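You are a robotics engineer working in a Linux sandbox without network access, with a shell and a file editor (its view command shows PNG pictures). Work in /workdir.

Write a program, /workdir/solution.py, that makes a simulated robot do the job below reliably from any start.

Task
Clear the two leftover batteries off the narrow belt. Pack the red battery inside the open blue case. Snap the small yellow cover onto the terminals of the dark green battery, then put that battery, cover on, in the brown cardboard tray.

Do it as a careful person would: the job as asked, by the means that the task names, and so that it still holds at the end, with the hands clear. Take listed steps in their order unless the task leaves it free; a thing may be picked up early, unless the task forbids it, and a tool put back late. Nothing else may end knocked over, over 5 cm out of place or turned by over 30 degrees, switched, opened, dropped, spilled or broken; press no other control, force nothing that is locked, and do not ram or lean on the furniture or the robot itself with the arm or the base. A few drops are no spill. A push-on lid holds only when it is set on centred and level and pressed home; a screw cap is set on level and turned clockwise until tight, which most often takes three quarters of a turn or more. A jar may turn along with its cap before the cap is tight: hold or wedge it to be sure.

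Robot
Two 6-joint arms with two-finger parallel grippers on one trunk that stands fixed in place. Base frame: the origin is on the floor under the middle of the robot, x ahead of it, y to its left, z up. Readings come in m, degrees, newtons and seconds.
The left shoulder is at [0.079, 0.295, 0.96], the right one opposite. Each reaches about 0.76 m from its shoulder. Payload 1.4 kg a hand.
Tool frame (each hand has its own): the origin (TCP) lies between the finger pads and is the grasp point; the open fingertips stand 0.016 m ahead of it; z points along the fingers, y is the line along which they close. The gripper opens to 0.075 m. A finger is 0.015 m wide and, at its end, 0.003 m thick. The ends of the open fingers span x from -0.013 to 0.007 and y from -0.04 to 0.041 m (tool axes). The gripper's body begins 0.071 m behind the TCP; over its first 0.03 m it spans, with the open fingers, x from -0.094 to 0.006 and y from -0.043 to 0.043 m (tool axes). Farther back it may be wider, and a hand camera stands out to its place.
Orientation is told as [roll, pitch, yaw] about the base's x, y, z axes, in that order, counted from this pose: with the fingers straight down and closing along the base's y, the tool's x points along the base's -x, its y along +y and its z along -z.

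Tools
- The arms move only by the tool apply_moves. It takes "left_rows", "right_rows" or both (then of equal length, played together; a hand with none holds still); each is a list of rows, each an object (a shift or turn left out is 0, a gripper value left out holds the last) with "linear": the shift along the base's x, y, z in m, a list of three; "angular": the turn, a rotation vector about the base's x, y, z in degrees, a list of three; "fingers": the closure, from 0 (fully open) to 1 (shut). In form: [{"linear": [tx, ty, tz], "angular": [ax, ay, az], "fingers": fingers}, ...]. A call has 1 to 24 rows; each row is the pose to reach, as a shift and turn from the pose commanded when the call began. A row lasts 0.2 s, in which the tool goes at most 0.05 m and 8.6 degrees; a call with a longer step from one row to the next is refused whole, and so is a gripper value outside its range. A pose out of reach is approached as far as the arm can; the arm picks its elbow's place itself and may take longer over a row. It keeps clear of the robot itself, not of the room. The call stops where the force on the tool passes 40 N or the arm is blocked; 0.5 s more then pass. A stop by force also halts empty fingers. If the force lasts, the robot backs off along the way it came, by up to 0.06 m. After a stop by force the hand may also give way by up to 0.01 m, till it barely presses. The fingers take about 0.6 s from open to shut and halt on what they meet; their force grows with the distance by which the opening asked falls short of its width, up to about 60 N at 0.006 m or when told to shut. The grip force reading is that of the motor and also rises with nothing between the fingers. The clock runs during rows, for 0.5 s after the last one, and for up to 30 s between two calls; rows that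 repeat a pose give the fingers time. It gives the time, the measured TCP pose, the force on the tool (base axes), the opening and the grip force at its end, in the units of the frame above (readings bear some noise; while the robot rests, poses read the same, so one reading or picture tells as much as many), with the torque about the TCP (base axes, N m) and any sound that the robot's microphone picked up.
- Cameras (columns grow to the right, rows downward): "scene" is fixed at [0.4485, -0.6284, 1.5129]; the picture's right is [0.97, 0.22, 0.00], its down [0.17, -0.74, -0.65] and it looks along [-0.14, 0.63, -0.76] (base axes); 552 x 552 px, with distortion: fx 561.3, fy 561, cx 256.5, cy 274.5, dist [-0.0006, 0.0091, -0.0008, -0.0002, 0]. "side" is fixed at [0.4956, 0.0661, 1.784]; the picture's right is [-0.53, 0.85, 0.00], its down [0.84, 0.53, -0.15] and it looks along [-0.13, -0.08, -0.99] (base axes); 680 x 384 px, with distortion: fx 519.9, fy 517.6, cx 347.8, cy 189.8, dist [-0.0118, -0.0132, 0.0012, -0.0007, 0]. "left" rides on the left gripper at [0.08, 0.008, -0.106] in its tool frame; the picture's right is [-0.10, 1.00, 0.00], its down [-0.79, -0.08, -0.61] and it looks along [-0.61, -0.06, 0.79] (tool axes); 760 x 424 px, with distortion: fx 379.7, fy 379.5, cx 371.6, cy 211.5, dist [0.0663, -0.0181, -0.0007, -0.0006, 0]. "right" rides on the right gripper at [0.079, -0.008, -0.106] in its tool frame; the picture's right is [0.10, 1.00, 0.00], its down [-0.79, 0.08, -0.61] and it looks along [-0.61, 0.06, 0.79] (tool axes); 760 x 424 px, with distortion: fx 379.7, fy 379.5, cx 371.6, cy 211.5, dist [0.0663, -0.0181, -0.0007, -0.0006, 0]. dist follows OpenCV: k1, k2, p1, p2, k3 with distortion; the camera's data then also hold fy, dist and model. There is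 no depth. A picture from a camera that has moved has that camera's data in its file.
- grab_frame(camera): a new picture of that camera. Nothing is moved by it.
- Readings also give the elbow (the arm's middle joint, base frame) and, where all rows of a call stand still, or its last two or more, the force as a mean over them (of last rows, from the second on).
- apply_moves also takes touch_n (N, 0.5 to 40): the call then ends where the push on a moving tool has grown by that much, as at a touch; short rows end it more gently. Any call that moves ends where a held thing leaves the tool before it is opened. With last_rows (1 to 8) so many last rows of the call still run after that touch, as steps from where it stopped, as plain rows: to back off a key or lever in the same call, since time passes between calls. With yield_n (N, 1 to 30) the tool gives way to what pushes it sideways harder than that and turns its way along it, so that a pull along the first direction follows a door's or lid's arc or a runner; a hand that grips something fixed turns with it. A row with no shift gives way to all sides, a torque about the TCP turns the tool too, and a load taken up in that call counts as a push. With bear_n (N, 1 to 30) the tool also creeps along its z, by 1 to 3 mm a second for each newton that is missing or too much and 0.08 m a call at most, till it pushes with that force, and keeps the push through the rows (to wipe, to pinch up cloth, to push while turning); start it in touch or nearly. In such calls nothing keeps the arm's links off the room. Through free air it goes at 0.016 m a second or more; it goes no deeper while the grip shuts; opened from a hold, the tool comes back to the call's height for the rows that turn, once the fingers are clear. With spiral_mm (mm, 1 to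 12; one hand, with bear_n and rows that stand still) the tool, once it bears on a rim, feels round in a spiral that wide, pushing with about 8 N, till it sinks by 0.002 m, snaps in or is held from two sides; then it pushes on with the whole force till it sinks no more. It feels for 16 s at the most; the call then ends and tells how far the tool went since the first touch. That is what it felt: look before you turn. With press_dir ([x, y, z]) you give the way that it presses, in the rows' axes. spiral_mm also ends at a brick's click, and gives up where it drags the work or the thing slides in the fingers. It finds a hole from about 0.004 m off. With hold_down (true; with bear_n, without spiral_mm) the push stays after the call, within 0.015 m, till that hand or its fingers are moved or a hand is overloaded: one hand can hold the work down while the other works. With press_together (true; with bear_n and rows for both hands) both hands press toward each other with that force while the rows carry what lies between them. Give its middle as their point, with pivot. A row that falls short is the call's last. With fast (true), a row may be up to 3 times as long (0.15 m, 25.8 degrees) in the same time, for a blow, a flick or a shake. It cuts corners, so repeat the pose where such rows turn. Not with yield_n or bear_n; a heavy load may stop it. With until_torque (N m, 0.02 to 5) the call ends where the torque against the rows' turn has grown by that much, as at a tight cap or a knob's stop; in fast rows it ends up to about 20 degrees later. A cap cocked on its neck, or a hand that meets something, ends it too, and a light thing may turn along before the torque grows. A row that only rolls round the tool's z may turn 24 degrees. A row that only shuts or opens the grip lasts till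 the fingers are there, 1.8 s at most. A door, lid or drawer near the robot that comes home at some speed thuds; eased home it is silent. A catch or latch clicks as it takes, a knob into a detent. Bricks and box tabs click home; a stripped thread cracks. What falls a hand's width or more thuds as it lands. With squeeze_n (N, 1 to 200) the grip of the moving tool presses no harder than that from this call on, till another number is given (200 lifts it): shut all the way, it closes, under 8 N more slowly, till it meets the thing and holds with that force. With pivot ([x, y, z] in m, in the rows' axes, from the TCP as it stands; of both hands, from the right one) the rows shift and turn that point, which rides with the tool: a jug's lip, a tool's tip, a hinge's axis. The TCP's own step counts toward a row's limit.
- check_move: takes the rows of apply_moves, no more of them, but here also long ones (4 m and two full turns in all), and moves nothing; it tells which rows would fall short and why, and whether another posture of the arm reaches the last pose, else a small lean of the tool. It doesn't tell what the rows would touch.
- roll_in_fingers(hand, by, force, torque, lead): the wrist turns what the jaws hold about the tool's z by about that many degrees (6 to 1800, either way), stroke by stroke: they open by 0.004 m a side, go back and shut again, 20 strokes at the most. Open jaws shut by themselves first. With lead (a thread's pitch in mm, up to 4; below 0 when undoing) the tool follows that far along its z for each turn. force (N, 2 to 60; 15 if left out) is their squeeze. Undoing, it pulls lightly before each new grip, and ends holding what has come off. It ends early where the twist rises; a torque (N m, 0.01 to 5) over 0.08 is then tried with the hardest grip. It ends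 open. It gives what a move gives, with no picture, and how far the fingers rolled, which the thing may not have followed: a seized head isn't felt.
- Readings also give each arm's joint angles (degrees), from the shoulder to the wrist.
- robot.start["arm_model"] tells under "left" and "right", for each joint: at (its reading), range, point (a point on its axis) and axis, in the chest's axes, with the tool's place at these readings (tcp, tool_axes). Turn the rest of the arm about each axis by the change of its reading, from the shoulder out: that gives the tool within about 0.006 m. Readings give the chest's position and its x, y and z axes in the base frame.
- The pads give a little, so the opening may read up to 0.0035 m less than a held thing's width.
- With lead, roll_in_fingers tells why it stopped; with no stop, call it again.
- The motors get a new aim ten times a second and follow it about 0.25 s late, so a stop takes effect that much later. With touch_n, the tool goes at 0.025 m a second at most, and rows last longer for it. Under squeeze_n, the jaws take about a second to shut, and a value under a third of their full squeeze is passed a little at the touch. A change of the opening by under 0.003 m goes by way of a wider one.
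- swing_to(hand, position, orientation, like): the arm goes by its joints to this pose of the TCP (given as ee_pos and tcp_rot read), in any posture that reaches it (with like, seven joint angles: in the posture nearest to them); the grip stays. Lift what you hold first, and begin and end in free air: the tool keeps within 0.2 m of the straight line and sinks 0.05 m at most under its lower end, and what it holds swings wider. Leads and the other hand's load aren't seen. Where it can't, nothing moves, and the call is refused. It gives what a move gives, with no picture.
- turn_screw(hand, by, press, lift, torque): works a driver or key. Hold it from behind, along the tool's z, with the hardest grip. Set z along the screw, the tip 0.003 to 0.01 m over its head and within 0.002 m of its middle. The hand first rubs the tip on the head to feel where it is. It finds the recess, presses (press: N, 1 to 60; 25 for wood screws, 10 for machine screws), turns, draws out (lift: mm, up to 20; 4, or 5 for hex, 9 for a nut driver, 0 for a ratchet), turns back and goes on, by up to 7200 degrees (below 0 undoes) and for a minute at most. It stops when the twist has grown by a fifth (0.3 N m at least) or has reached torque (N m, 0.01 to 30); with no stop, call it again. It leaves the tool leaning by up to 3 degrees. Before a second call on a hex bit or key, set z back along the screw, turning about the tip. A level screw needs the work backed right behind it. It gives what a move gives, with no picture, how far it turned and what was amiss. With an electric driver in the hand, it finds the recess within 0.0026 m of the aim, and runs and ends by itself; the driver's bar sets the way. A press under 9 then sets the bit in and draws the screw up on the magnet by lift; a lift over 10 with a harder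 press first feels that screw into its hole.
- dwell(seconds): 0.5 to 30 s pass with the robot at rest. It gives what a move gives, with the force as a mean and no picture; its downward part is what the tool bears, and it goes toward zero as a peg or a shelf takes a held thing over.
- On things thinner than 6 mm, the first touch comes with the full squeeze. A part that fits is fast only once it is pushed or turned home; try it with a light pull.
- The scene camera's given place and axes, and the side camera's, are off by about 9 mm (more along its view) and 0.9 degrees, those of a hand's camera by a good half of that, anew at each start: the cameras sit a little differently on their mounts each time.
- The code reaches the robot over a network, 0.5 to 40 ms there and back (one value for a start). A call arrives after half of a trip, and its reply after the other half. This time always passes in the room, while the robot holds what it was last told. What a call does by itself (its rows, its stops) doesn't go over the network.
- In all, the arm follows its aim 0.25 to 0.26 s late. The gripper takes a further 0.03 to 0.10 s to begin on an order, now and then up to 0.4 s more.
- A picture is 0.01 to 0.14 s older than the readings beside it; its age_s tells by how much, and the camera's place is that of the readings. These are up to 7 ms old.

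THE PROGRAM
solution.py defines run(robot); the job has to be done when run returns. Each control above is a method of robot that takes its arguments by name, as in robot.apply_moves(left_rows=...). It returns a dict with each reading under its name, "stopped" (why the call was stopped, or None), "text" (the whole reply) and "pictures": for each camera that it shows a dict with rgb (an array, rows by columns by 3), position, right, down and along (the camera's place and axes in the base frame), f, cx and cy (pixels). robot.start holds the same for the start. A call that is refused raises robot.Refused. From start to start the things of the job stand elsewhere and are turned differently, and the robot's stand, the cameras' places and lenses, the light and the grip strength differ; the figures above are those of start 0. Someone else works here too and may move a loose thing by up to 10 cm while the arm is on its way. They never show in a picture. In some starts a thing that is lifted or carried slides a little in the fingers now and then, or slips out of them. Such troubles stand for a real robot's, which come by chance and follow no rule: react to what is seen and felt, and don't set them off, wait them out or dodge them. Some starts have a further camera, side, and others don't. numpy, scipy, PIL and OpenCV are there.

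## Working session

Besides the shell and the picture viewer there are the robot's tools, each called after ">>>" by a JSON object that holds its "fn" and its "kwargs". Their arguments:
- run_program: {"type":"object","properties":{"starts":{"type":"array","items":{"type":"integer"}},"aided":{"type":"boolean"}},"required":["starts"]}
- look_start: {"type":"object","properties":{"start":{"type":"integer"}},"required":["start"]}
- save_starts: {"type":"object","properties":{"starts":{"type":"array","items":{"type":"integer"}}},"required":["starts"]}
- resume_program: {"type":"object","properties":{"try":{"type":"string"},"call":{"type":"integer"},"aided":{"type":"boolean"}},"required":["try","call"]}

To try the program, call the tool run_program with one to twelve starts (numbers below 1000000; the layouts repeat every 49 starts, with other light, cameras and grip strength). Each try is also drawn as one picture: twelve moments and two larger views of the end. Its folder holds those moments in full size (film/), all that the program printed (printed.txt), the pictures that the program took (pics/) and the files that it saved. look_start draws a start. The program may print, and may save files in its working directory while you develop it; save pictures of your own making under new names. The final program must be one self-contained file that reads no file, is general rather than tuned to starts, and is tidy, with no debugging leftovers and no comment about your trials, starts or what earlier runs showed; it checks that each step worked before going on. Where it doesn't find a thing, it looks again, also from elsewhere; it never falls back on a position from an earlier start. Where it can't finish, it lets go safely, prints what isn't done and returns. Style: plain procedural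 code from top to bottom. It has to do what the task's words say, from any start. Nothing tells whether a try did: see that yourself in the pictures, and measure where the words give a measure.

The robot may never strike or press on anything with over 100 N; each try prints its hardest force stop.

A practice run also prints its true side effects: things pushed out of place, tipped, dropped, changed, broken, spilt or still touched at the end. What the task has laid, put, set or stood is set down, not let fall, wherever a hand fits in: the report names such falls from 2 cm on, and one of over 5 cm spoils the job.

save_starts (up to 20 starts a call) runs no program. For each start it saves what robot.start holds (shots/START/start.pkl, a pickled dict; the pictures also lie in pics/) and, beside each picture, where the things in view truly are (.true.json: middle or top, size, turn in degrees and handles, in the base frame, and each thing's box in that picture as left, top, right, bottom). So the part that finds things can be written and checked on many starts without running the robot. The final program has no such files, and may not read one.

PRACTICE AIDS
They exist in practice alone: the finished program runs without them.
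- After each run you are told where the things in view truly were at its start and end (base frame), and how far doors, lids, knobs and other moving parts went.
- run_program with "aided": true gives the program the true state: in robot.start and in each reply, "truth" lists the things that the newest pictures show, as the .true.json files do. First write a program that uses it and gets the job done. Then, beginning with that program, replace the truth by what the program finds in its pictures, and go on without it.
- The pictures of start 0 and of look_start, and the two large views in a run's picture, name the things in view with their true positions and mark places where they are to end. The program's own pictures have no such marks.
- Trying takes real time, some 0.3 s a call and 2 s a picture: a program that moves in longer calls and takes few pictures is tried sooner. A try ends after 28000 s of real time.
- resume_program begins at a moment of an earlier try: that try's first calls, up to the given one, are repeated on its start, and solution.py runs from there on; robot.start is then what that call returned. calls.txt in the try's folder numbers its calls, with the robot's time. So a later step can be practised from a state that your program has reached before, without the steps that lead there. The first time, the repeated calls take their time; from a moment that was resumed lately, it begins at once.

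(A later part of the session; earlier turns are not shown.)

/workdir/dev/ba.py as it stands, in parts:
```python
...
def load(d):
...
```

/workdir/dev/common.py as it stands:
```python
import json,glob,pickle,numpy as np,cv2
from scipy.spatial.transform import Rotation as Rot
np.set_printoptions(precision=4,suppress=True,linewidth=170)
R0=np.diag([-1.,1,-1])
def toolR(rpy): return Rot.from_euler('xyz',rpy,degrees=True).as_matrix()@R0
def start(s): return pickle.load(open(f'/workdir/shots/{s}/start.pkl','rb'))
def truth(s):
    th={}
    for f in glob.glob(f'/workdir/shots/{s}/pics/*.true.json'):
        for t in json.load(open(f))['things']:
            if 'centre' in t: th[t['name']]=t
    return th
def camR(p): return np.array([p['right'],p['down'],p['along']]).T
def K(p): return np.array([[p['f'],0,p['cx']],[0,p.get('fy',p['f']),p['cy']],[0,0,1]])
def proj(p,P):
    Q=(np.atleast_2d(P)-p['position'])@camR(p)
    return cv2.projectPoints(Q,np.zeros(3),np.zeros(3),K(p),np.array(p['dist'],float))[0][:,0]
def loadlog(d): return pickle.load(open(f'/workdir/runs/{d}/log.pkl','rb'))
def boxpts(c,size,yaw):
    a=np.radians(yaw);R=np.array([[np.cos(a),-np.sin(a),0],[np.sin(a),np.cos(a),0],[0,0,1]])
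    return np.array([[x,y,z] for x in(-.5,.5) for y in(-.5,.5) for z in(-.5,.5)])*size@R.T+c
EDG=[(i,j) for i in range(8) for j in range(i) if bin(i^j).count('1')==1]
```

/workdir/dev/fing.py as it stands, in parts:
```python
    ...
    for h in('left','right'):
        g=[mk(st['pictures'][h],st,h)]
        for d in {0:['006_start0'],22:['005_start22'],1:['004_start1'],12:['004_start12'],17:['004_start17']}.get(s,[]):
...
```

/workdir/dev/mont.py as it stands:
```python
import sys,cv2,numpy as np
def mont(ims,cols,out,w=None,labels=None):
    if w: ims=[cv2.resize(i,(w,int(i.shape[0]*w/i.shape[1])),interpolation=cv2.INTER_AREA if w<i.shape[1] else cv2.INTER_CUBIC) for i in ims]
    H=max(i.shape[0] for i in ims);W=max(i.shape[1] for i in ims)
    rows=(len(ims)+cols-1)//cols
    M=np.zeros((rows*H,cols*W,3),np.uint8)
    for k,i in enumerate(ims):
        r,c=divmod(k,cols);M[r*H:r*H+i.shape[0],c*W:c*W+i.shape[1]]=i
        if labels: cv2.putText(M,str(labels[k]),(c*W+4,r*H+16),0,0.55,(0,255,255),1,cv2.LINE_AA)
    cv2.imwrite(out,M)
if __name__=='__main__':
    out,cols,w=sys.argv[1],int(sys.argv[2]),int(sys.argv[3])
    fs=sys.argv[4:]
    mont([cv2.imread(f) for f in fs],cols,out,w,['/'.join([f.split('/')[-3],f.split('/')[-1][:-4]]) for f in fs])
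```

View /workdir/dev/m.png

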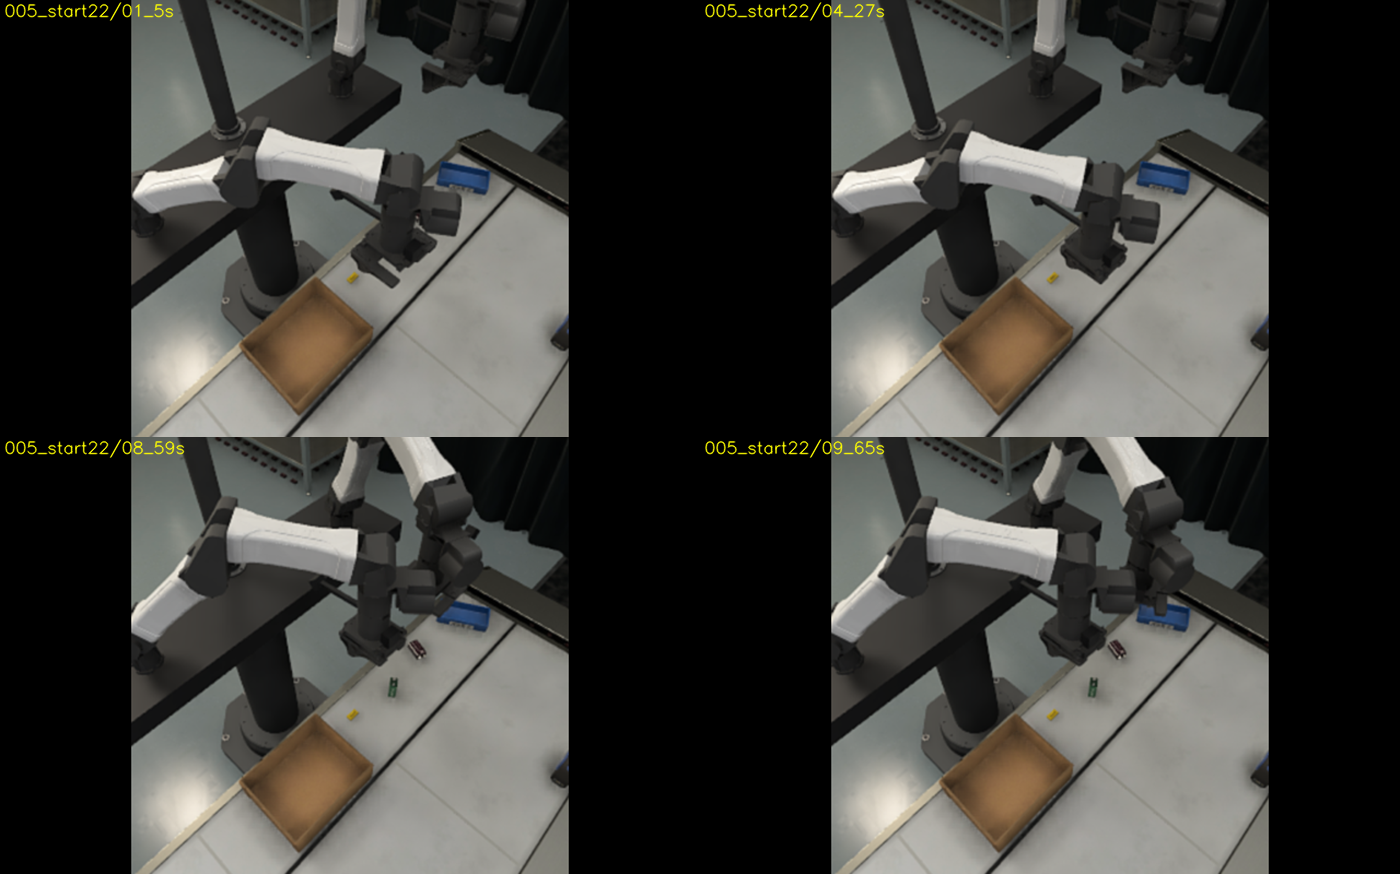

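```bash
mkdir -p /workdir/src && cd /workdir/src && cat > a_geom.py <<'EOF'
"""Pack the red battery in its case, cap the green battery and stand it in the tray.

The hand cameras find each thing by colour and fit its outline. One Kalman filter turns these
fits into the things' poses and the arms' own errors. Poses are 4 x 4 matrices in the base frame,
in metres and radians.
"""
import cv2
import numpy as np
from numpy.linalg import inv, norm
from scipy.ndimage import gaussian_filter1d, map_coordinates
from scipy.spatial.transform import Rotation

MM = 0.001
DEG = np.pi / 180
X, Y, Z = np.eye(3)
HANDS = ("left", "right")


# ---------------------------------------------------------------- geometry

def shift(vector):
    vector = np.asarray(vector, float)
    pose = np.tile(np.eye(4), vector.shape[:-1] + (1, 1))
    pose[..., :3, 3] = vector
    return pose


def turn(axis, angle=1.0):
    vector = np.asarray(axis, float) * np.asarray(angle, float)[..., None]
    pose = np.tile(np.eye(4), vector.shape[:-1] + (1, 1))
    pose[..., :3, :3] = Rotation.from_rotvec(vector.reshape(-1, 3)).as_matrix().reshape(vector.shape + (3,))
    return pose


def carried(pose, points):
    """Points given in the frame of a pose, told in the frame that the pose stands in."""
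    return points @ np.swapaxes(pose[..., :3, :3], -1, -2) + pose[..., None, :3, 3]


def nudged(pose, step):
    """A pose turned about its own origin by step[:3] and shifted by step[3:]."""
    origin = pose[..., :3, 3]
    return shift(origin + step[..., 3:]) @ turn(step[..., :3]) @ shift(-origin) @ pose


def difference(pose, start):
    """The step that nudges start into pose."""
    spin = pose[..., :3, :3] @ np.swapaxes(start[..., :3, :3], -1, -2)
    spin = Rotation.from_matrix(spin.reshape(-1, 3, 3)).as_rotvec().reshape(spin.shape[:-1])
    return np.concatenate([spin, pose[..., :3, 3] - start[..., :3, 3]], -1)


def raised(pose, height):
    return shift(Z * height) @ pose


def prism(length, width, low, high, radius=0.0):
    """The corners of an upright box with rounded sides, from measures in mm."""
    corners = []
    for quarter, (sx, sy) in enumerate([(1, 1), (-1, 1), (-1, -1), (1, -1)]):
        for angle in (quarter + np.linspace(0, 1, 4 if radius else 1)) * np.pi / 2:
            x = sx * (length / 2 - radius) + radius * np.cos(angle)
            y = sy * (width / 2 - radius) + radius * np.sin(angle)
            corners += [(x, y, low), (x, y, high)]
    return np.array(corners) * MM


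def grid(*axes):
    return np.stack(np.meshgrid(*axes, indexing="ij"), -1).reshape(-1, len(axes))


# ---------------------------------------------------------------- the workplace

BELT_Z = 0.735
BELT_NAP = 1.6 * MM             # the belt's surface hides this much of what stands on it

# Convex parts about each thing's middle. "gap" is the dark slit behind the narrow belt.
SHAPE = {
    "tray": [prism(200, 160, -35, 35)],
    "case": [prism(128, 66, -13, 13, 4.4)],
    "gap": [prism(8.2, 760, 0, 0)],
    "cover": [prism(26.1, 13.6, -6, -1), prism(15, 2.9, -1, 6)],
    "green": [prism(25.3, 16.3, -24, 21, 1), prism(22, 9, 21, 24, 4)],
    "red": [prism(25.5, 16.5, -23, 23, 1)],
}
UPRIGHT, FLAT, ON_EDGE = np.eye(4), turn(X, 90 * DEG), turn(Y, 90 * DEG)
RESTS = {
    "tray": [UPRIGHT], "case": [UPRIGHT], "gap": [UPRIGHT], "cover": [UPRIGHT],
    "green": [UPRIGHT, FLAT, ON_EDGE], "red": [FLAT, ON_EDGE, UPRIGHT],
}
# The mix of red, green and blue that falls off at a thing's rim, how far outside the true rim
# that shows (pixels), and how true to its shape the thing is.
RIM = {
    "fingers": ((-0.33, -0.34, -0.33), 0.0, 0.05 * MM),
    "tray": ((1, 0, -1), 0.3, 0.6 * MM),
    "case": ((-1, 0, 1), 0.5, 0.3 * MM),
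    "gap": ((-0.33, -0.34, -0.33), 0.13, 0.4 * MM),
    "cover": ((0.5, 0.5, -1), 0.35, 0.06 * MM),
    "green": ((-1, 0.3, 0), -0.09, 0.1 * MM),
    "red": ((0, -0.5, -0.5), 0.0, 0.7 * MM),
}


def resting(name, poses, floor):
    """The same poses, lifted or lowered till the thing stands on the floor."""
    lowest = carried(poses, np.vstack(SHAPE[name]))[..., 2].min(-1)
    return shift(Z * (floor - lowest)[..., None]) @ poses


# ---------------------------------------------------------------- the arms

SHOULDER = {"left": np.array([0.06, 0.3, 0.96]), "right": np.array([0.06, -0.3, 0.96])}
UPPER_ARM, FOREARM, WRIST_DROP = 0.264, np.array([0.245, 0, 0.06]), 0.074
LINKS = [(0 * Z, Z), (0.02 * X, Y), (UPPER_ARM * Z, Y), (FOREARM, Y), (-WRIST_DROP * Z, X), (0 * Z, Z)]
FINGERS_DOWN = turn(Y, np.pi)
WRIST_TO_TOOL = FINGERS_DOWN @ shift([0.044, 0, 0.1663])
FULL_OPENING = 75 * MM
# A finger's outline as its camera sees it: x, y beyond the pad, z in the tool frame.
FINGER = np.array([[6.88, 24.71, -53.47], [6.62, 7.51, -11.61], [6.55, 2.65, 16.26], [5.82, 0.01, 15.37],
                   [-4.36, 0.03, 15.38], [-17.1, 0.05, 1.27], [-52.64, 2.49, -37.72]]) * MM


def frames(hand, joints):
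    """The poses of the six joints and, last, of the tool."""
    poses = [shift(SHOULDER[hand])]
    for index, (offset, axis) in enumerate(LINKS):
        poses.append(poses[-1] @ shift(offset) @ turn(axis, joints[..., index]))
    return poses[1:] + [poses[-1] @ WRIST_TO_TOOL]


def joints_for(hand, tool):
    """The joint angles, elbow up, for tool poses. Beyond reach the arm comes out stretched."""
    wrist = tool @ inv(WRIST_TO_TOOL)
    x, y, z = np.moveaxis(wrist[..., :3, 3] - SHOULDER[hand], -1, 0)
    swivel = np.arctan2(y, x)
    axes = turn(Z, -swivel) @ wrist
    pitch = np.arctan2(axes[..., 0, 2], axes[..., 2, 2])
    lean = -np.arcsin(np.clip(axes[..., 1, 2], -1, 1))
    roll = np.arctan2(axes[..., 1, 0], axes[..., 1, 1])
    out = np.hypot(x, y) - LINKS[1][0][0] + WRIST_DROP * np.sin(pitch)
    up = z + WRIST_DROP * np.cos(pitch)
    fore = norm(FOREARM)
    bend = np.arccos(np.clip((out**2 + up**2 - UPPER_ARM**2 - fore**2) / (2 * UPPER_ARM * fore), -1, 1))
    shoulder = np.arctan2(out, up) - np.arctan2(fore * np.sin(bend), UPPER_ARM + fore * np.cos(bend))
    elbow = bend - np.arctan2(FOREARM[0], FOREARM[2])
    return np.stack([swivel, shoulder, elbow, pitch - shoulder - elbow, lean, roll], -1)


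def torques(poses, point, force):
    """The torque about each joint of a force that acts at a point."""
    return np.array([pose[:3, :3] @ axis @ np.cross(point - pose[:3, 3], force)
                     for pose, (_, axis) in zip(poses, LINKS)])


def own_weight(poses):
    """Roughly the torques with which the arm's own weight bends its joints."""
    total = np.zeros(6)
    for link, mass in [(1, 1.5), (2, 1.0), (3, 0.7), (5, 0.7)]:
        middle = (poses[link][:3, 3] + poses[link + 1][:3, 3]) / 2
        total[:link + 1] += torques(poses, middle, -9.8 * mass * Z)[:link + 1]
    return total


EOF
cat > b_belief.py <<'EOF'
# ---------------------------------------------------------------- what is known

# Each unknown is six numbers: errors of the joints, or a step away from a pose in ANCHOR.
ARM_DOUBT = {
    "offset": np.full(6, 2.2 * DEG),
    "backlash": np.array([0.05, 0.03, 0.03, 0.03, 0.05, 0.05]) * DEG,
    "sag": np.array([0, 0.15, 0.3, 1.0, 1.0, 0]) * DEG,
    "play": np.array([0.04, 0.04, 0.04, 0.08, 0.08, 0.1]) * DEG,
    "stand": np.r_[0.2 * DEG, 0.2 * DEG, 0, 3 * MM, 3 * MM, 6 * MM],
    "mount": np.r_[np.full(3, 0.35 * DEG), np.full(3, 3.5 * MM)],
}
BACKLASH = np.array([0.14, 0.03, 0.03, 0.03, 0.03, 0.03]) * DEG
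UNKNOWNS = [(hand, part) for hand in HANDS for part in ARM_DOUBT] + list(SHAPE)
SLOT = {key: slice(6 * index, 6 * index + 6) for index, key in enumerate(UNKNOWNS)}

MEAN = np.zeros(6 * len(SLOT))
COVARIANCE = np.zeros((len(MEAN), len(MEAN)))
ANCHOR = {}     # thing: its pose in the base frame, or in the tool frame while it is held
HOLDER = {}     # thing: the hand that holds it
ARM = {}        # hand: its latest readings and commands


def forget(key, doubt):
    slot = SLOT[key]
    MEAN[slot] = COVARIANCE[slot, :] = COVARIANCE[:, slot] = 0
    loosen(key, doubt)


def loosen(key, doubt):
    COVARIANCE[SLOT[key], SLOT[key]] += np.diag(np.square(doubt))


def spread(tilt, yaw, across, height):
    """Standard deviations of a pose, from degrees and mm."""
    return np.array([tilt * DEG, tilt * DEG, yaw * DEG, across * MM, across * MM, height * MM])


def believe(name, pose, doubt, hand=None):
    """Start afresh on a thing, which stands at this pose or is held there by a hand."""
    HOLDER[name] = hand
    ANCHOR[name] = inv(tool_pose(hand)) @ pose if hand else pose
    forget(name, doubt)


def read_pose(reply, hand):
    spin = Rotation.from_euler("xyz", reply[hand + "_tcp_rot"], degrees=True).as_rotvec()
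    return shift(reply[hand + "_ee_pos"]) @ turn(spin) @ FINGERS_DOWN


def take_readings(reply):
    for hand, arm in ARM.items():
        joints = joints_for(hand, read_pose(reply, hand))
        moved = joints - arm["joints"]
        arm["slack"] = np.clip(arm["slack"] + moved / (0.15 * DEG), -1, 1)
        arm["weight"] = own_weight(frames(hand, joints))
        arm["joints"], arm["opening"] = joints, reply[hand + "_opening"]
        loosen((hand, "offset"), ARM_DOUBT["play"] * np.sqrt(norm(moved)))


def begin(start):
    for table in (ANCHOR, HOLDER, ARM):
        table.clear()
    for hand in HANDS:
        tool, picture = read_pose(start, hand), start["pictures"][hand]
        camera = shift(picture["position"])
        camera[:3, :3] = np.transpose([picture["right"], picture["down"], picture["along"]])
        camera = nudged(tool, difference(camera, tool))
        ARM[hand] = {"aim": tool, "joints": joints_for(hand, tool), "slack": np.zeros(6),
                     "mount": inv(tool) @ camera, "tints": []}
        for part, doubt in ARM_DOUBT.items():
            forget((hand, part), doubt)
        MEAN[SLOT[hand, "backlash"]] = BACKLASH
    take_readings(start)


def joint_errors(hand, mean=MEAN):
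    offset, backlash, sag, play = (mean[..., SLOT[hand, part]] for part in ("offset", "backlash", "sag", "play"))
    return offset + play + sag * ARM[hand]["weight"] - backlash * ARM[hand]["slack"]


def stand_error(hand, mean=MEAN):
    return nudged(shift(SHOULDER[hand]), mean[..., SLOT[hand, "stand"]]) @ shift(-SHOULDER[hand])


def tool_pose(hand, mean=MEAN):
    """Where the tool truly is, as against where its motors read it."""
    return stand_error(hand, mean) @ frames(hand, ARM[hand]["joints"] + joint_errors(hand, mean))[-1]


def camera_pose(hand, mean=MEAN):
    return tool_pose(hand, mean) @ nudged(ARM[hand]["mount"], mean[..., SLOT[hand, "mount"]])


def pose_of(name, mean=MEAN):
    pose = nudged(ANCHOR[name], mean[..., SLOT[name]])
    return tool_pose(HOLDER[name], mean) @ pose if HOLDER[name] else pose


def expected(hand, name, mean=MEAN):
    """A thing's pose in a hand's camera, and how it changes with each unknown."""
    means = mean + np.vstack([0 * mean, 1e-6 * np.eye(len(mean))])
    poses = tool_pose(hand, means) if name == "fingers" else pose_of(name, means)
    poses = inv(camera_pose(hand, means)) @ poses
    return poses[0], difference(poses[1:], poses[0]).T / 1e-6


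def fuse(hand, name, sighting, limit):
    """Take a sighting into the filter, unless it is more surprising than the limit."""
    change = np.zeros_like(MEAN)
    weight, slope = sighting["weight"], sighting["slope"]
    for _ in range(3):
        pose, effect = expected(hand, name, MEAN + change)
        cross = COVARIANCE @ effect.T
        damping = inv(np.eye(6) + weight @ effect @ cross)
        miss = difference(pose, sighting["pose"]) - effect @ change
        pull = damping @ (weight @ miss + slope)
        change = -cross @ pull
    miss = miss + effect @ change
    sighting["surprise"] = pull @ effect @ cross @ pull + miss @ weight @ miss + 2 * slope @ miss
    if sighting["surprise"] > limit:
        return False
    MEAN[:] += change
    narrowed = COVARIANCE - cross @ damping @ weight @ cross.T
    COVARIANCE[:] = (narrowed + narrowed.T) / 2
    return True


EOF
cat > c_vision.py <<'EOF'
# ---------------------------------------------------------------- seeing

def project(view, points):
    """The pixels of points that are given in the camera's frame."""
    depth = np.maximum(points[..., 2], 0.01)
    x, y = points[..., 0] / depth, points[..., 1] / depth
    k1, k2, p1, p2, k3 = view["dist"]
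    r2 = np.minimum(x * x + y * y, 2)
    swell = 1 + r2 * (k1 + r2 * (k2 + r2 * k3)) + 2 * (p1 * y + p2 * x)
    return np.stack([view["f"] * (x * swell + p2 * r2) + view["cx"],
                     view["fy"] * (y * swell + p1 * r2) + view["cy"]], -1)


def sample(image, pixels, order=0):
    return map_coordinates(image, [pixels[..., 1], pixels[..., 0]], order=order)


def silhouette(view, pose, parts, margin=0):
    """The pixels that convex parts cover, at a pose in the camera's frame."""
    mask = np.zeros(view["rgb"].shape[:2], np.uint8)
    for part in parts:
        pixels = np.clip(project(view, carried(pose, part)), -9999, 9999)
        cv2.fillConvexPoly(mask, cv2.convexHull(pixels.round().astype(np.int32)), 1)
    return cv2.dilate(mask, np.ones((2 * margin + 1,) * 2, np.uint8)) > 0


def finger_outlines(hand):
    return [(FINGER + Y * ARM[hand]["opening"] / 2) * [1, side, 1] for side in (1, -1)]


def past_the_hand(view):
    """The pixels that the hand does not hide."""
    parts = []
    for finger in finger_outlines(view["hand"]):
        parts += [finger[1:], np.vstack([finger[[0, 1, 6]], finger[[0, 6]] - 0.02 * Z])]
    body = prism(100, 200, -75, -71) - 0.046 * X
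    return ~silhouette(view, expected(view["hand"], "fingers")[0], parts + [body], 3)


def prepare(hand, picture):
    """A picture balanced so that the belt is white, and the pixels in each thing's colour."""
    view = {"fy": picture["f"], "dist": np.zeros(5), **picture, "hand": hand}
    rgb = picture["rgb"].astype(np.float32)
    belt = grid(np.linspace(0.38, 0.8, 85), np.linspace(-0.45, 0.4, 121), [BELT_Z])
    pixels = project(view, carried(inv(camera_pose(hand)), belt))
    colours = np.stack([sample(rgb[..., channel], pixels) for channel in range(3)], -1)
    colours = np.vstack([colours[colours.min(1) > 0], rgb[::60, ::60].reshape(-1, 3) + 1])
    colours = colours[colours.min(1) >= 0.8 * np.percentile(colours.min(1), 92)]
    white = np.median(colours, 0)
    ARM[hand]["tints"].append(white / white.mean())
    view["rgb"] = rgb / (np.median(ARM[hand]["tints"], 0) * white.mean())
    hue, vivid, bright = cv2.split(cv2.cvtColor(cv2.GaussianBlur(view["rgb"], (0, 0), 1), cv2.COLOR_RGB2HSV))
    colour = {
        "tray": (abs(hue - 29) < 9) & (vivid > 0.35),
        "case": (abs(hue - 217) < 12) & (vivid > 0.4),
        "gap": (bright < 0.5) & (vivid < 0.3),
        "fingers": bright < 0.5,
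        "cover": (abs(hue - 48) < 8) & (vivid > 0.5) & (bright > 0.25),
        "green": (abs(hue - 138) < 30) & (vivid > 0.15) & (vivid * bright > 0.04),
    }
    red, green, blue = cv2.split(cv2.GaussianBlur(view["rgb"], (0, 0), 1.5))
    colour["red"] = ((red + blue) / 2 - green > 0.012) & (red - green > 0.03) & (red > blue) & ~colour["tray"]
    view["colour"] = colour
    view["belt"] = (vivid < 0.16) & (bright > 0.5) & ~colour["red"]
    view["inside"] = dict(colour, red=colour["red"] | (bright < 0.45) & ~colour["case"] & ~colour["green"])
    view["clear"] = np.ones(hue.shape, bool)
    return view


def outline(view, name, pose, parts):
    """Points along a thing's rim in its own frame, the rim's way there, and the points per edge."""
    edges = []
    if name == "fingers":
        first, second = finger_outlines(view["hand"])
        for finger in (first, second[::-1]):
            edges += [(a, b, []) for a, b in zip(finger, finger[1:])]
    else:
        rays = [carried(pose, part) @ view["camera"][:3, :3].T for part in parts]
        flat = [(ray[:, :2] / np.maximum(-ray[:, 2:], MM) * 1000).astype(np.float32) for ray in rays]
        hulls = [cv2.convexHull(corners, returnPoints=False)[:, 0] for corners in flat]
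        for index in range(len(parts) if name == "cover" else 1):
            others = [project(view, carried(pose, part[hull])).astype(np.float32)
                      for part, hull in zip(parts, hulls) if part is not parts[index]]
            corners = parts[index][hulls[index]]
            edges += [(a, b, others) for a, b in zip(corners, np.roll(corners, -1, 0))]
    rows = []
    for a, b, others in edges:
        ends = carried(pose, np.array([a, b]))
        length = view["f"] * norm(np.subtract(*(ends / norm(ends, axis=1, keepdims=True))))
        if length > 6:
            count = min(int(length / 3), 40)
            points = a + np.linspace(2.5 / length, 1 - 2.5 / length, count)[:, None] * (b - a)
            for point, pixel in zip(points, project(view, carried(pose, points)).tolist()):
                if all(cv2.pointPolygonTest(other, pixel, True) < -1.5 for other in others):
                    rows.append(np.r_[point, (b - a) / norm(b - a), count])
    rows = np.reshape(rows, (-1, 7))
    return rows[:, :3], rows[:, 3:6], rows[:, 6]


def find_rim(view, name, signal, pixels, normals, window):
    """How far along each normal the picture shows the thing's rim, and whether it does."""
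    steps = np.arange(-np.ceil(window) - 3, np.ceil(window) + 3.1, 0.5)
    line = pixels[:, None] + normals[:, None] * steps[:, None]
    beside = normals[:, None, ::-1] * [1, -1]
    profile = np.mean([sample(signal, line + side * beside, 1) for side in (-1, 0, 1)], 0)
    fall = -2 * gaussian_filter1d(profile, 1.6, axis=1, order=1)
    inside, clear = sample(view["inside"][name], line), sample(view["clear"], line)
    score = fall * (fall >= np.roll(fall, 1, 1)) * (fall >= np.roll(fall, -1, 1)) * (fall > 0.025)
    score *= (np.roll(inside, 3, 1) | np.roll(inside, 6, 1)) & ~np.roll(inside, -6, 1)
    score *= np.roll(clear, 3, 1) & np.roll(clear, -3, 1) & (abs(steps) <= window)
    best = np.clip((score / (1 + (steps / window) ** 2)).argmax(1), 1, len(steps) - 2)
    rows = np.arange(len(best))
    before, peak, after = (fall[rows, best + side] for side in (-1, 0, 1))
    between = 0.25 * (before - after) / np.minimum(before - 2 * peak + after, -1e-9)
    return steps[best] + np.clip(between, -0.5, 0.5), score[rows, best] > 0


def fit(view, name, start, doubt, window):
    """Fit a thing's outline to the picture, from a pose in the camera's frame with this covariance."""
    mix, halo, roughness = RIM[name]
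    signal = view["rgb"] @ np.float32(mix)
    place = view["camera"] @ start
    parts = [carried(inv(place), np.maximum(carried(place, part), [-9, -9, BELT_Z + BELT_NAP]))
             for part in SHAPE.get(name, [])]
    pose = start
    for window in np.geomspace(window, 2.5, 5):
        points, ways, counts = outline(view, name, pose, parts)
        pixels = project(view, carried(pose, points))
        shown = sample(view["clear"], pixels)
        if shown.sum() < 8:
            return None
        points, ways, counts, pixels = points[shown], ways[shown], counts[shown], pixels[shown]
        ways = project(view, carried(pose, points + 1e-5 * ways)) - pixels
        normals = ways[:, ::-1] * [-1, 1] / norm(ways, axis=1, keepdims=True)
        offsets, found = find_rim(view, name, signal, pixels, normals, window)
        rim = pixels + normals * (offsets - halo)[:, None]
        blur = np.hypot(0.15, roughness * view["f"] / carried(pose, points)[:, 2])
        for scale in (0.6, 0.3, 0.2):
            poses = nudged(pose, np.vstack([np.zeros(6), 1e-6 * np.eye(6)]))
            misses = ((project(view, carried(poses, points)) - rim) * normals).sum(-1)
            miss, effect = misses[0], (misses[1:] - misses[0]) / 1e-6
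            trust = found / (0.3**2 + counts * blur**2 / 2) / (1 + (miss / (scale * window + blur)) ** 2) ** 2
            weight, slope = effect * trust @ effect.T, effect * trust @ miss
            sighting = {"pose": pose, "weight": weight, "slope": slope}
            pose = nudged(pose, -inv(np.eye(6) + doubt @ weight) @ (doubt @ slope + difference(pose, start)))
    matched = found & (abs(miss) < 1 + 2 * blur)
    return dict(sighting, match=matched.mean(), shown=shown.mean(), rim=rim[matched], lost=pixels[~matched])


def blobs(view, name):
    """The directions, in the base frame, of the largest patches in a thing's colour."""
    mask = (view["colour"][name] & view["clear"]).astype(np.uint8)
    mask = cv2.morphologyEx(mask, cv2.MORPH_OPEN, np.ones((2, 2), np.uint8))
    mask = cv2.morphologyEx(mask, cv2.MORPH_CLOSE, np.ones((9, 9), np.uint8))
    _, _, stats, middles = cv2.connectedComponentsWithStats(mask)
    for index in 1 + np.argsort(-stats[1:, cv2.CC_STAT_AREA])[:6]:
        ray = np.r_[(middles[index] - [view["cx"], view["cy"]]) / view["f"], 1]
        yield view["camera"][:3, :3] @ ray, stats[index, cv2.CC_STAT_AREA] / view["f"] ** 2


def floor_under(name, point):
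    """The height of what a thing at this point would stand on."""
    for box, (half, floor) in INSIDE.items():
        if name not in INSIDE and box in ANCHOR and (abs(carried(inv(pose_of(box)), point)[0, :2]) < half).all():
            return BELT_Z + floor
    return BELT_Z


INSIDE = {"case": (np.array([60, 29]) * MM, 3 * MM), "tray": (np.array([94, 74]) * MM, 4.5 * MM)}


def guesses(view, name):
    """Resting poses at which a thing would cover a patch of its colour, the likeliest first."""
    eye, to_camera = view["camera"][:3, 3], inv(view["camera"])
    evidence = np.float32(1.5 * view["colour"][name] + 0.5 * view["inside"][name] - 0.5) * view["clear"]
    if name == "gap":
        places = grid(np.arange(0.45, 0.75, 0.002), np.linspace(-0.38, 0.38, 100), [BELT_Z]).reshape(-1, 100, 3)
        pixels = project(view, carried(to_camera, places))
        dark, belt = sample(evidence, pixels) > 0, sample(view["belt"], pixels)
        slit = (dark & np.roll(belt, 6, 0) & np.roll(belt, -6, 0)).sum(1)
        return [shift([places[slit.argmax(), 0, 0], 0, BELT_Z + BELT_NAP])] if slit.max() > 10 else []
    corners = np.vstack(SHAPE[name])
    size = np.sort(np.ptp(corners, axis=0))
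    cell = norm(size) / 24
    cells = grid(np.arange(-32, 33), np.arange(-32, 33), [0]) * cell
    ranked = []
    for ray, area in blobs(view, name):
        depth = (BELT_Z + size[0] / 2 - eye[2]) / min(ray[2], -1e-3)
        middle = eye + depth * ray
        if area * depth**2 < 0.15 * size[0] * size[2] or not (0.3 < middle[0] < 0.85 and abs(middle[1]) < 0.6):
            continue
        patch = sample(evidence, project(view, carried(to_camera, middle + cells)), 1).reshape(65, 65)
        for rest in RESTS[name]:
            poses = shift(middle) @ turn(Z, np.arange(0, 180, 10) * DEG) @ rest
            trials = []
            for pose in resting(name, poses, floor_under(name, middle)):
                rays = carried(pose, corners) - eye
                shadow = (eye + rays * (middle[2] - eye[2]) / np.minimum(rays[:, 2:], -MM) - middle) / cell
                stencil = np.zeros((65, 65), np.float32)
                cv2.fillConvexPoly(stencil, cv2.convexHull(np.int32((shadow[:, 1::-1] + 32) * 16)), 1, shift=4)
                cover = cv2.filter2D(patch, -1, stencil, borderType=cv2.BORDER_CONSTANT)
                trials.append((cover.max(), shift(cells[cover.argmax()]) @ pose))
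            ranked += sorted(trials, key=lambda trial: -trial[0])[:2]
    return [pose for score, pose in sorted(ranked, key=lambda trial: -trial[0])[:6] if score > 30]


def standing_doubt(name):
    """How well a thing's pose is known from the mere fact that it rests somewhere."""
    tilt, height = {"green": (1.5, 0.4), "red": (1, 0.6), "cover": (1, 0.3), "gap": (0.02, 0.1)}.get(name, (0.3, 0.5))
    return spread(tilt, 0.05 if name == "gap" else 60, 100, height) * ([1, 1, 1, 1, 0, 1] if name == "gap" else 1)


def search(view, name):
    """The best fit of a thing anywhere in the picture, if it is convincing."""
    kept = dict(ANCHOR), dict(HOLDER), MEAN.copy(), COVARIANCE.copy()
    sightings = []
    for guess in guesses(view, name):
        if name in kept[0] and guess[:3, 0] @ kept[0][name][:3, 0] + guess[:3, 1] @ kept[0][name][:3, 1] \
                + guess[:3, 2] @ kept[0][name][:3, 2] < 1:
            guess = nudged(guess, np.r_[np.pi * Z, 0, 0, 0])
        believe(name, guess, standing_doubt(name) * [1, 1, 0.2, 0.1, 0.1, 1])
        pose, effect = expected(view["hand"], name)
        window = np.clip(0.1 * norm(np.ptp(SHAPE[name][0], axis=0)) * view["f"] / pose[2, 3], 5, 20)
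        sighting = fit(view, name, pose, effect @ COVARIANCE @ effect.T, window)
        if sighting and sighting["shown"] > 0.4:
            sightings.append(dict(sighting, guess=guess))
    for table, content in zip((ANCHOR, HOLDER), kept):
        table.clear()
        table.update(content)
    MEAN[:], COVARIANCE[:] = kept[2:]
    best = max(sightings, key=lambda sighting: sighting["match"], default=None)
    return best if best and best["match"] > 0.55 else None


def follow(view, name):
    """Fit a thing near where it is expected."""
    pose, effect = expected(view["hand"], name)
    doubt = effect @ COVARIANCE @ effect.T
    window = 3 + 3 * np.sqrt(doubt[3, 3] + doubt[4, 4]) * view["f"] / norm(pose[:3, 3])
    return fit(view, name, pose, doubt, min(window, 25))


def observe(view, name):
    """Bring what is known of a thing up to date; returns the sighting that was used, if any."""
    hand = view["hand"]
    near = follow(view, name) if name in ANCHOR or name == "fingers" else None
    match = near["match"] if near else 0
    if match < 0.75 and name != "fingers" and not HOLDER.get(name):
        anywhere = search(view, name)
        if anywhere and anywhere["match"] > match + 0.15:
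            if name not in ANCHOR or not fuse(hand, name, anywhere, 40):
                believe(name, anywhere["guess"], standing_doubt(name))
                fuse(hand, name, anywhere, np.inf)
                anywhere["new"] = True
            return anywhere
    return near if match > 0.45 and fuse(hand, name, near, 40) else None


def examine(hand, picture):
    """Learn all that one picture of a hand's camera tells."""
    forget((hand, "play"), ARM_DOUBT["play"])
    view = prepare(hand, picture)
    view["seen"] = {}
    held = [name for name in SHAPE if HOLDER.get(name) == hand]
    for name in ["fingers"] + held + [name for name in SHAPE if name not in held]:
        view["camera"] = camera_pose(hand)
        if name != "fingers" or not held:
            view["seen"][name] = observe(view, name)
        if name == "fingers":
            view["clear"] = past_the_hand(view)
        elif name in held and view["seen"][name]:
            view["clear"] &= ~silhouette(view, expected(hand, name)[0], SHAPE[name], 2)
    return view


EOF
cd /workdir/dev && cat > lib.py <<'EOF'
import sys,types,glob,time
from common import *
from mont import mont
def build(files=None):
    return ''.join(open(f).read() for f in sorted(glob.glob('/workdir/src/[a-z]_*.py')) if files is None or f.split('/')[-1][0] in files)
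def module(files=None):
    open('/tmp/sol_dev.py','w').write(build(files))
    m=types.ModuleType('sol');exec(compile(build(files),'/tmp/sol_dev.py','exec'),m.__dict__);return m
NAMES={'terminal cover':'cover','used battery':'green','block battery':'red','battery case':'case','shipping tray':'tray'}
def overlay(S,view,rgb,z=1,box=True):
    im=cv2.resize(np.ascontiguousarray(rgb[:,:,::-1]),None,fx=z,fy=z,interpolation=cv2.INTER_CUBIC)
    P=lambda a:tuple(int(x) for x in np.clip(((a+.5)*z-.5)*16,-1e6,1e6))
    for n,s in view['seen'].items():
        if s:
            for a in s['rim']: cv2.circle(im,P(a),12,(0,255,0),-1,cv2.LINE_AA,4)
            for a in s['lost']: cv2.circle(im,P(a),12,(0,0,255),-1,cv2.LINE_AA,4)
        elif n in S.ANCHOR and n!='gap':
            T=S.expected(view['hand'],n)[0]
            if T[2,3]>.03:
              for part in S.SHAPE[n]:
                h=cv2.convexHull(S.project(view,S.carried(T,part)).astype(np.float32))[:,0]
                cv2.polylines(im,[np.array([P(a) for a in h],np.int32)],True,(255,0,255),1,cv2.LINE_AA,4)
    return im
def line(view):
    return ' '.join('%s %.2f/%.2f s%.0f%s'%(n[:3],s['match'],s['shown'],s['surprise'],' NEW' if s.get('new') else '*' if 'guess' in s else '') for n,s in view['seen'].items() if s)
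EOF
cat > t1.py <<'EOF'
from lib import *
S=module('abc');d=sys.argv[1];st=start(int(d.split('start')[1]));L=loadlog(d)
S.begin(st);ims=[]
def ex(h,p,tr=None):
    t=time.time();c0=S.tool_pose(h);v=S.examine(h,p);d=S.difference(S.tool_pose(h),c0)
    print(len(ims),h[0],'%.1fs'%(time.time()-t),(d[3:]*1e3).round(1),line(v));ims.append(overlay(S,v,p['rgb']))
for h in('right','left'): ex(h,st['pictures'][h])
for x in L:
    if x[0]=='move': S.take_readings(x[2])
    elif x[1] in S.HANDS: ex(x[1],x[2]);tr=x[4]
for n,t in truth(int(d.split('start')[1])).items():
    if NAMES.get(n) in S.ANCHOR:
        T=S.pose_of(NAMES[n]);print(n,((T[:3,3]-t['centre'])*1e3).round(1),round((np.degrees(np.arctan2(T[1,0],T[0,0]))-t['yaw']+90)%180-90,1),T[2,:3].round(3))
for k in S.UNKNOWNS[:12]: print(k,(S.MEAN[S.SLOT[k]]*(57.3 if k[1] not in('stand','mount') else np.repeat([57.3,1e3],3))).round(2))
pickle.dump(ims,open('/tmp/ims.pkl','wb'))
EOF
OMP_NUM_THREADS=1 python3 t1.py 004_start0
```

```text
0 r 0.5s [8.5 4.  3.5] fin 0.89/1.00 s3 tra 1.00/0.84 s0 NEW cas 0.87/0.67 s1 NEW gap 0.73/0.75 s0 NEW cov 1.00/1.00 s1 NEW gre 0.77/1.00 s6 NEW red 1.00/1.00 s0 NEW
1 l 0.4s [3.6 6.5 7.7] fin 0.83/1.00 s5 tra 1.00/0.40 s1 cas 0.99/0.89 s2 gap 0.77/0.65 s0 cov 1.00/1.00 s14* red 0.67/0.42 s1
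2 r 0.3s [-1.   7.1 10.5] fin 0.91/1.00 s0 tra 0.99/0.35 s18 cas 0.50/0.38 s2 gap 0.80/0.75 s18 cov 1.00/1.00 s7 gre 0.67/1.00 s10 red 0.83/1.00 s1
3 r 0.2s [-2.7 -3.7 -3.5] fin 0.94/1.00 s0 tra 0.79/0.62 s6 gap 0.75/0.65 s22 cov 1.00/1.00 s7 gre 0.82/1.00 s22 red 1.00/1.00 s0
4 r 0.3s [-2.5 -1.2 -1.1] fin 0.86/1.00 s0 tra 0.81/0.56 s10 cas 0.94/0.24 s16 gap 0.71/0.79 s4 cov 1.00/1.00 s1 gre 0.74/1.00 s5 red 1.00/1.00 s1
5 r 0.7s [0.2 0.5 0.9] fin 0.93/1.00 s0 tra 0.87/0.47 s0 NEW cas 0.77/0.69 s0 NEW cov 1.00/1.00 s0 NEW red 0.83/1.00 s0 NEW
6 r 0.3s [-4.   2.5 -0.7] fin 0.87/1.00 s0 cas 1.00/0.11 s15 gap 0.75/0.71 s35 cov 1.00/1.00 s16 gre 0.78/1.00 s12* red 1.00/1.00 s1
7 r 0.2s [1.  2.5 1.7] fin 0.84/1.00 s0 tra 1.00/0.56 s31* cas 1.00/0.24 s17 gap 0.77/0.66 s1 cov 1.00/1.00 s2 gre 0.88/1.00 s1 red 1.00/0.80 s1
8 r 0.3s [-1.1 -0.5 -0. ] fin 0.81/1.00 s0 tra 0.99/0.52 s1 cas 1.00/0.32 s10 gap 0.85/0.68 s2 cov 1.00/1.00 s3 gre 0.58/1.00 s8 red 0.93/1.00 s1
9 r 0.2s [-0.6 -1.4 -0.8] fin 0.79/1.00 s0 cas 1.00/1.00 s4 gap 1.00/0.60 s7 cov 1.00/1.00 s3 gre 0.77/1.00 s1 NEW red 0.97/1.00 s0
10 r 0.4s [3.7 1.1 2.4] fin 0.61/1.00 s0 cas 0.62/0.28 s4 cov 1.00/1.00 s10 NEW gre 0.71/1.00 s36 red 1.00/1.00 s11*
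11 r 0.3s [-0.2 -0.1  0.5] fin 0.86/1.00 s0 cas 0.59/1.00 s9 gap 1.00/0.26 s3 cov 1.00/1.00 s5 gre 0.80/1.00 s0 NEW
12 r 0.3s [ 3.4 -4.9 -1.4] fin 0.79/1.00 s0 cas 1.00/0.54 s12 gap 0.64/0.48 s1 cov 1.00/1.00 s16 gre 0.62/0.39 s1
13 r 0.1s [0.4 1.7 1.3] fin 0.81/1.00 s0 cas 0.70/0.18 s1 gap 1.00/0.34 s2 cov 1.00/1.00 s4 red 0.97/0.90 s1
14 r 0.2s [-0.1 -0.5  0.5] fin 0.82/1.00 s0 tra 0.78/0.40 s1 cas 0.96/0.46 s2 gap 0.60/0.59 s0 cov 1.00/1.00 s2 red 0.97/0.79 s0
15 r 0.3s [ 0.8 -1.6 -0.8] fin 0.91/1.00 s0 gap 1.00/0.24 s0 cov 1.00/1.00 s9 gre 0.90/1.00 s-0 NEW red 0.89/0.42 s0
16 r 0.2s [0.5 0.2 0.1] fin 0.92/1.00 s0 tra 0.75/0.31 s2 gap 0.76/0.26 s0 cov 0.96/1.00 s9 gre 0.93/1.00 s0 red 0.96/0.60 s0
17 r 0.2s [-1.5  1.6 -0.7] fin 0.71/1.00 s0 gap 1.00/0.38 s5 gre 0.78/0.66 s1 NEW red 0.98/1.00 s3
18 r 0.1s [2.8 0.8 0.5] fin 0.85/1.00 s0 tra 1.00/0.86 s9
19 r 0.2s [-0.2 -0.7 -0.9] fin 0.88/1.00 s0 tra 1.00/0.85 s2 gap 0.73/0.61 s0 cov 1.00/1.00 s5 gre 0.83/1.00 s5 red 1.00/1.00 s0
20 r 0.3s [-0.5  0.6 -1. ] fin 0.86/1.00 s0 tra 0.76/0.26 s0 cas 1.00/0.52 s3 gap 0.91/0.66 s3 cov 1.00/1.00 s1 gre 0.70/1.00 s6 red 1.00/1.00 s0
21 r 0.3s [0.5 0.8 1.9] fin 0.73/1.00 s0 tra 0.50/0.10 s0 cov 1.00/1.00 s6 gre 0.86/0.93 s27* red 0.81/0.50 s1
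22 r 0.4s [ 0.  -0.5  0.6] fin 0.73/1.00 s0 tra 1.00/0.09 s0 cov 1.00/1.00 s1 gre 0.85/0.90 s0 NEW red 1.00/0.52 s13*
23 r 0.1s [0.9 0.8 0.4] fin 0.52/1.00 s0 cov 1.00/1.00 s4
24 r 0.1s [-0.6 -0.8  0.1] fin 0.51/1.00 s0 gap 0.89/0.11 s1 cov 1.00/1.00 s2 red 0.97/0.82 s0
25 r 0.1s [0.  0.2 0. ] fin 0.66/1.00 s0
26 r 0.2s [0.6 0.6 0.4] fin 0.65/1.00 s0 tra 1.00/0.36 s1 gap 0.52/0.30 s1
27 r 0.3s [-0.  -0.2 -3. ] fin 0.70/1.00 s0 tra 0.72/0.54 s1 gap 0.45/0.41 s2 cov 0.91/1.00 s21 red 0.95/0.73 s2
28 l 0.3s [  0.3   1.  -10.4] fin 0.85/1.00 s1 tra 0.94/0.34 s3 gap 0.66/0.62 s0 cov 1.00/1.00 s7 red 0.97/0.69 s1
29 l 0.4s [1.1 0.4 1.1] fin 0.85/1.00 s0 tra 0.94/0.35 s1 cas 0.89/0.18 s4 gap 0.80/0.67 s1 cov 1.00/1.00 s12 gre 0.60/0.86 s14 NEW red 0.75/1.00 s0
30 l 0.5s [ 1.1 -1.   2.8] fin 0.85/1.00 s0 tra 0.46/0.34 s2 cas 0.64/0.14 s5 gap 0.79/0.68 s22* cov 1.00/0.65 s9 gre 0.58/0.63 s14 red 0.73/1.00 s0
31 l 0.5s [-0.3 -0.4 -3.4] fin 0.87/1.00 s0 tra 1.00/0.24 s2 cas 0.91/0.46 s7 gap 0.86/0.51 s0 cov 0.81/1.00 s3 gre 0.63/1.00 s10 red 0.72/1.00 s0
32 l 0.5s [-0.1  0.7  0.1] fin 0.89/1.00 s0 cas 0.73/0.80 s5 gap 0.92/0.46 s0 cov 1.00/1.00 s3 red 0.56/0.52 s0 NEW
33 l 0.4s [ 0.1 -0.2 -0.3] fin 0.84/1.00 s0 tra 0.98/0.27 s2 cas 0.88/0.64 s1 gap 0.80/0.61 s0 cov 0.82/1.00 s2 red 0.85/1.00 s0 NEW
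34 l 0.3s [-0.6 -0.8  0.9] fin 0.71/1.00 s0 tra 0.98/0.46 s2 gap 0.61/0.56 s0 cov 1.00/1.00 s2 red 0.54/0.72 s1
35 l 0.5s [ 0.9  0.6 -0.3] fin 0.91/1.00 s0 tra 0.97/0.17 s0 cas 0.98/0.41 s1 gap 0.85/0.66 s0 cov 0.83/1.00 s5 gre 0.66/1.00 s6 red 0.74/1.00 s0
36 l 0.1s [ 1.4 -1.  -1.4] fin 0.83/1.00 s0 cas 1.00/1.00 s12 gap 0.90/0.26 s0
37 l 0.4s [-0.4  1.1 -0.4] fin 0.87/1.00 s0 tra 1.00/0.12 s1 gap 0.87/0.56 s1 gre 0.70/1.00 s3 NEW red 0.74/1.00 s2
38 l 0.3s [-1.8 -0.4  1.3] fin 0.83/1.00 s0 cas 0.87/0.64 s8 gap 0.97/0.47 s10* cov 1.00/1.00 s4 red 0.77/0.85 s2
39 l 0.1s [ 0.9  0.8 -0.1] fin 0.88/1.00 s0 tra 1.00/0.15 s0 gap 0.95/0.49 s0 gre 0.93/0.75 s2 red 0.75/1.00 s0
40 l 0.2s [0.2 1.1 0.5] fin 0.93/1.00 s0 cas 1.00/0.18 s8 gap 0.68/0.38 s1 cov 0.93/1.00 s1 gre 0.85/1.00 s3 red 0.93/1.00 s0
41 l 0.4s [ 0.7 -0.5  0. ] fin 0.90/1.00 s0 tra 1.00/0.21 s3 gap 0.97/0.44 s0 cov 0.89/1.00 s6 gre 0.71/1.00 s2 red 0.69/1.00 s0
42 l 0.2s [ 0.4  0.  -1.4] fin 0.88/1.00 s0 gap 1.00/0.21 s2 cov 0.81/1.00 s1 gre 0.75/1.00 s15 red 0.87/0.82 s0
43 l 0.2s [ 1.2 -1.  -0.4] fin 0.90/1.00 s0 cas 0.99/1.00 s6 gap 1.00/0.44 s2
44 l 0.5s [-0.5 -6.5  0.2] fin 0.85/1.00 s0 tra 1.00/0.26 s5 cas 0.87/0.53 s1 gap 0.79/0.57 s8 cov 0.83/1.00 s2 red 0.74/1.00 s0
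45 l 0.1s [0.4 1.5 0.2] fin 0.73/1.00 s0 cas 0.96/0.79 s6 gap 0.94/0.44 s1
46 l 0.5s [-2.   0.7 -1. ] fin 0.78/1.00 s0 tra 0.75/0.99 s4 cov 0.74/1.00 s2 gre 0.50/0.32 s5 red 0.65/0.94 s0
47 l 0.3s [-0.1 -1.2  0.2] fin 0.76/1.00 s0 tra 1.00/0.33 s2 gap 0.95/0.53 s1 cov 0.97/0.97 s2 red 0.76/0.73 s0
48 l 0.5s [-0.5  0.  -0.3] fin 0.86/1.00 s0 cas 0.86/0.64 s0 gap 0.94/0.43 s0
49 l 0.4s [-0.1 -0.5 -0.1] fin 0.81/1.00 s0 cas 0.87/0.82 s2 gap 1.00/0.38 s1
50 l 0.3s [ 0.5 -0.3 -0.6] fin 0.90/1.00 s0 cas 0.97/0.93 s3 gap 1.00/0.47 s2 gre 0.67/1.00 s5 red 0.89/1.00 s1
51 l 0.3s [1.1 1.2 0.7] fin 0.85/1.00 s0 tra 0.82/0.09 s1 cas 1.00/0.20 s6 gap 0.94/0.60 s1 gre 0.54/0.28 s2 red 0.74/1.00 s0
52 l 0.2s [ 1.   1.5 -0.6] fin 0.74/1.00 s0 tra 0.98/0.37 s0 cas 0.80/0.82 s19* gap 0.61/0.54 s0 cov 1.00/1.00 s0 gre 0.90/0.44 s1 red 1.00/0.49 s0
53 l 0.3s [-0.9  1.1 -0.4] fin 0.83/1.00 s0 tra 0.94/0.13 s0 cas 1.00/0.29 s6 gap 1.00/0.51 s0 gre 0.88/0.56 s1 red 0.73/1.00 s0
block battery [ 4.3 -1.6 -1. ] 0.8 [-0.002  1.    -0.013]
used battery [ 4.9 -1.3  0.2] 2.0 [-0.037  0.013  0.999]
terminal cover [ 4.8 -4.6 -0.6] -0.2 [-0.065  0.032  0.997]
battery case [4.7 1.5 0.8] -0.3 [-0.001  0.     1.   ]
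shipping tray [ 4.8 -6.2  1.7] -0.0 [ 0.002 -0.009  1.   ]
('left', 'offset') [ 0.17  0.06  0.06 -1.09  1.1  -0.78]
('left', 'backlash') [ 0.11  0.06 -0.    0.03  0.08  0.03]
('left', 'sag') [ 0.    0.01  0.1   0.84 -1.17  0.  ]
('left', 'play') [0.03 0.01 0.02 0.03 0.04 0.02]
('left', 'stand') [ 0.3  -0.33  0.    0.   -3.63  6.26]
('left', 'mount') [ 0.05 -0.62 -0.45  0.92  0.93 -4.33]
('right', 'offset') [-0.09 -2.18  1.25 -2.78  0.25 -2.15]
('right', 'backlash') [0.06 0.01 0.05 0.07 0.   0.07]
('right', 'sag') [ 0.   -0.07  0.19  0.39  0.65  0.  ]
('right', 'play') [-0.    0.03  0.01 -0.06 -0.05 -0.03]
('right', 'stand') [-0.07  0.27  0.   -0.01 -5.43 -0.87]
('right', 'mount') [-0.29  0.25 -0.3   2.67  2.01 -1.09]
```

```bash
cd /workdir/dev && cat > show.py <<'EOF'
import sys,pickle
from mont import mont
ims=pickle.load(open('/tmp/ims.pkl','rb'));k=[int(a) for a in sys.argv[1:]]
mont([ims[i] for i in k],2,'/workdir/dev/m.png',None,k)
EOF
python3 show.py 1 5 9 10 28 33
```

```text
(no output)
```

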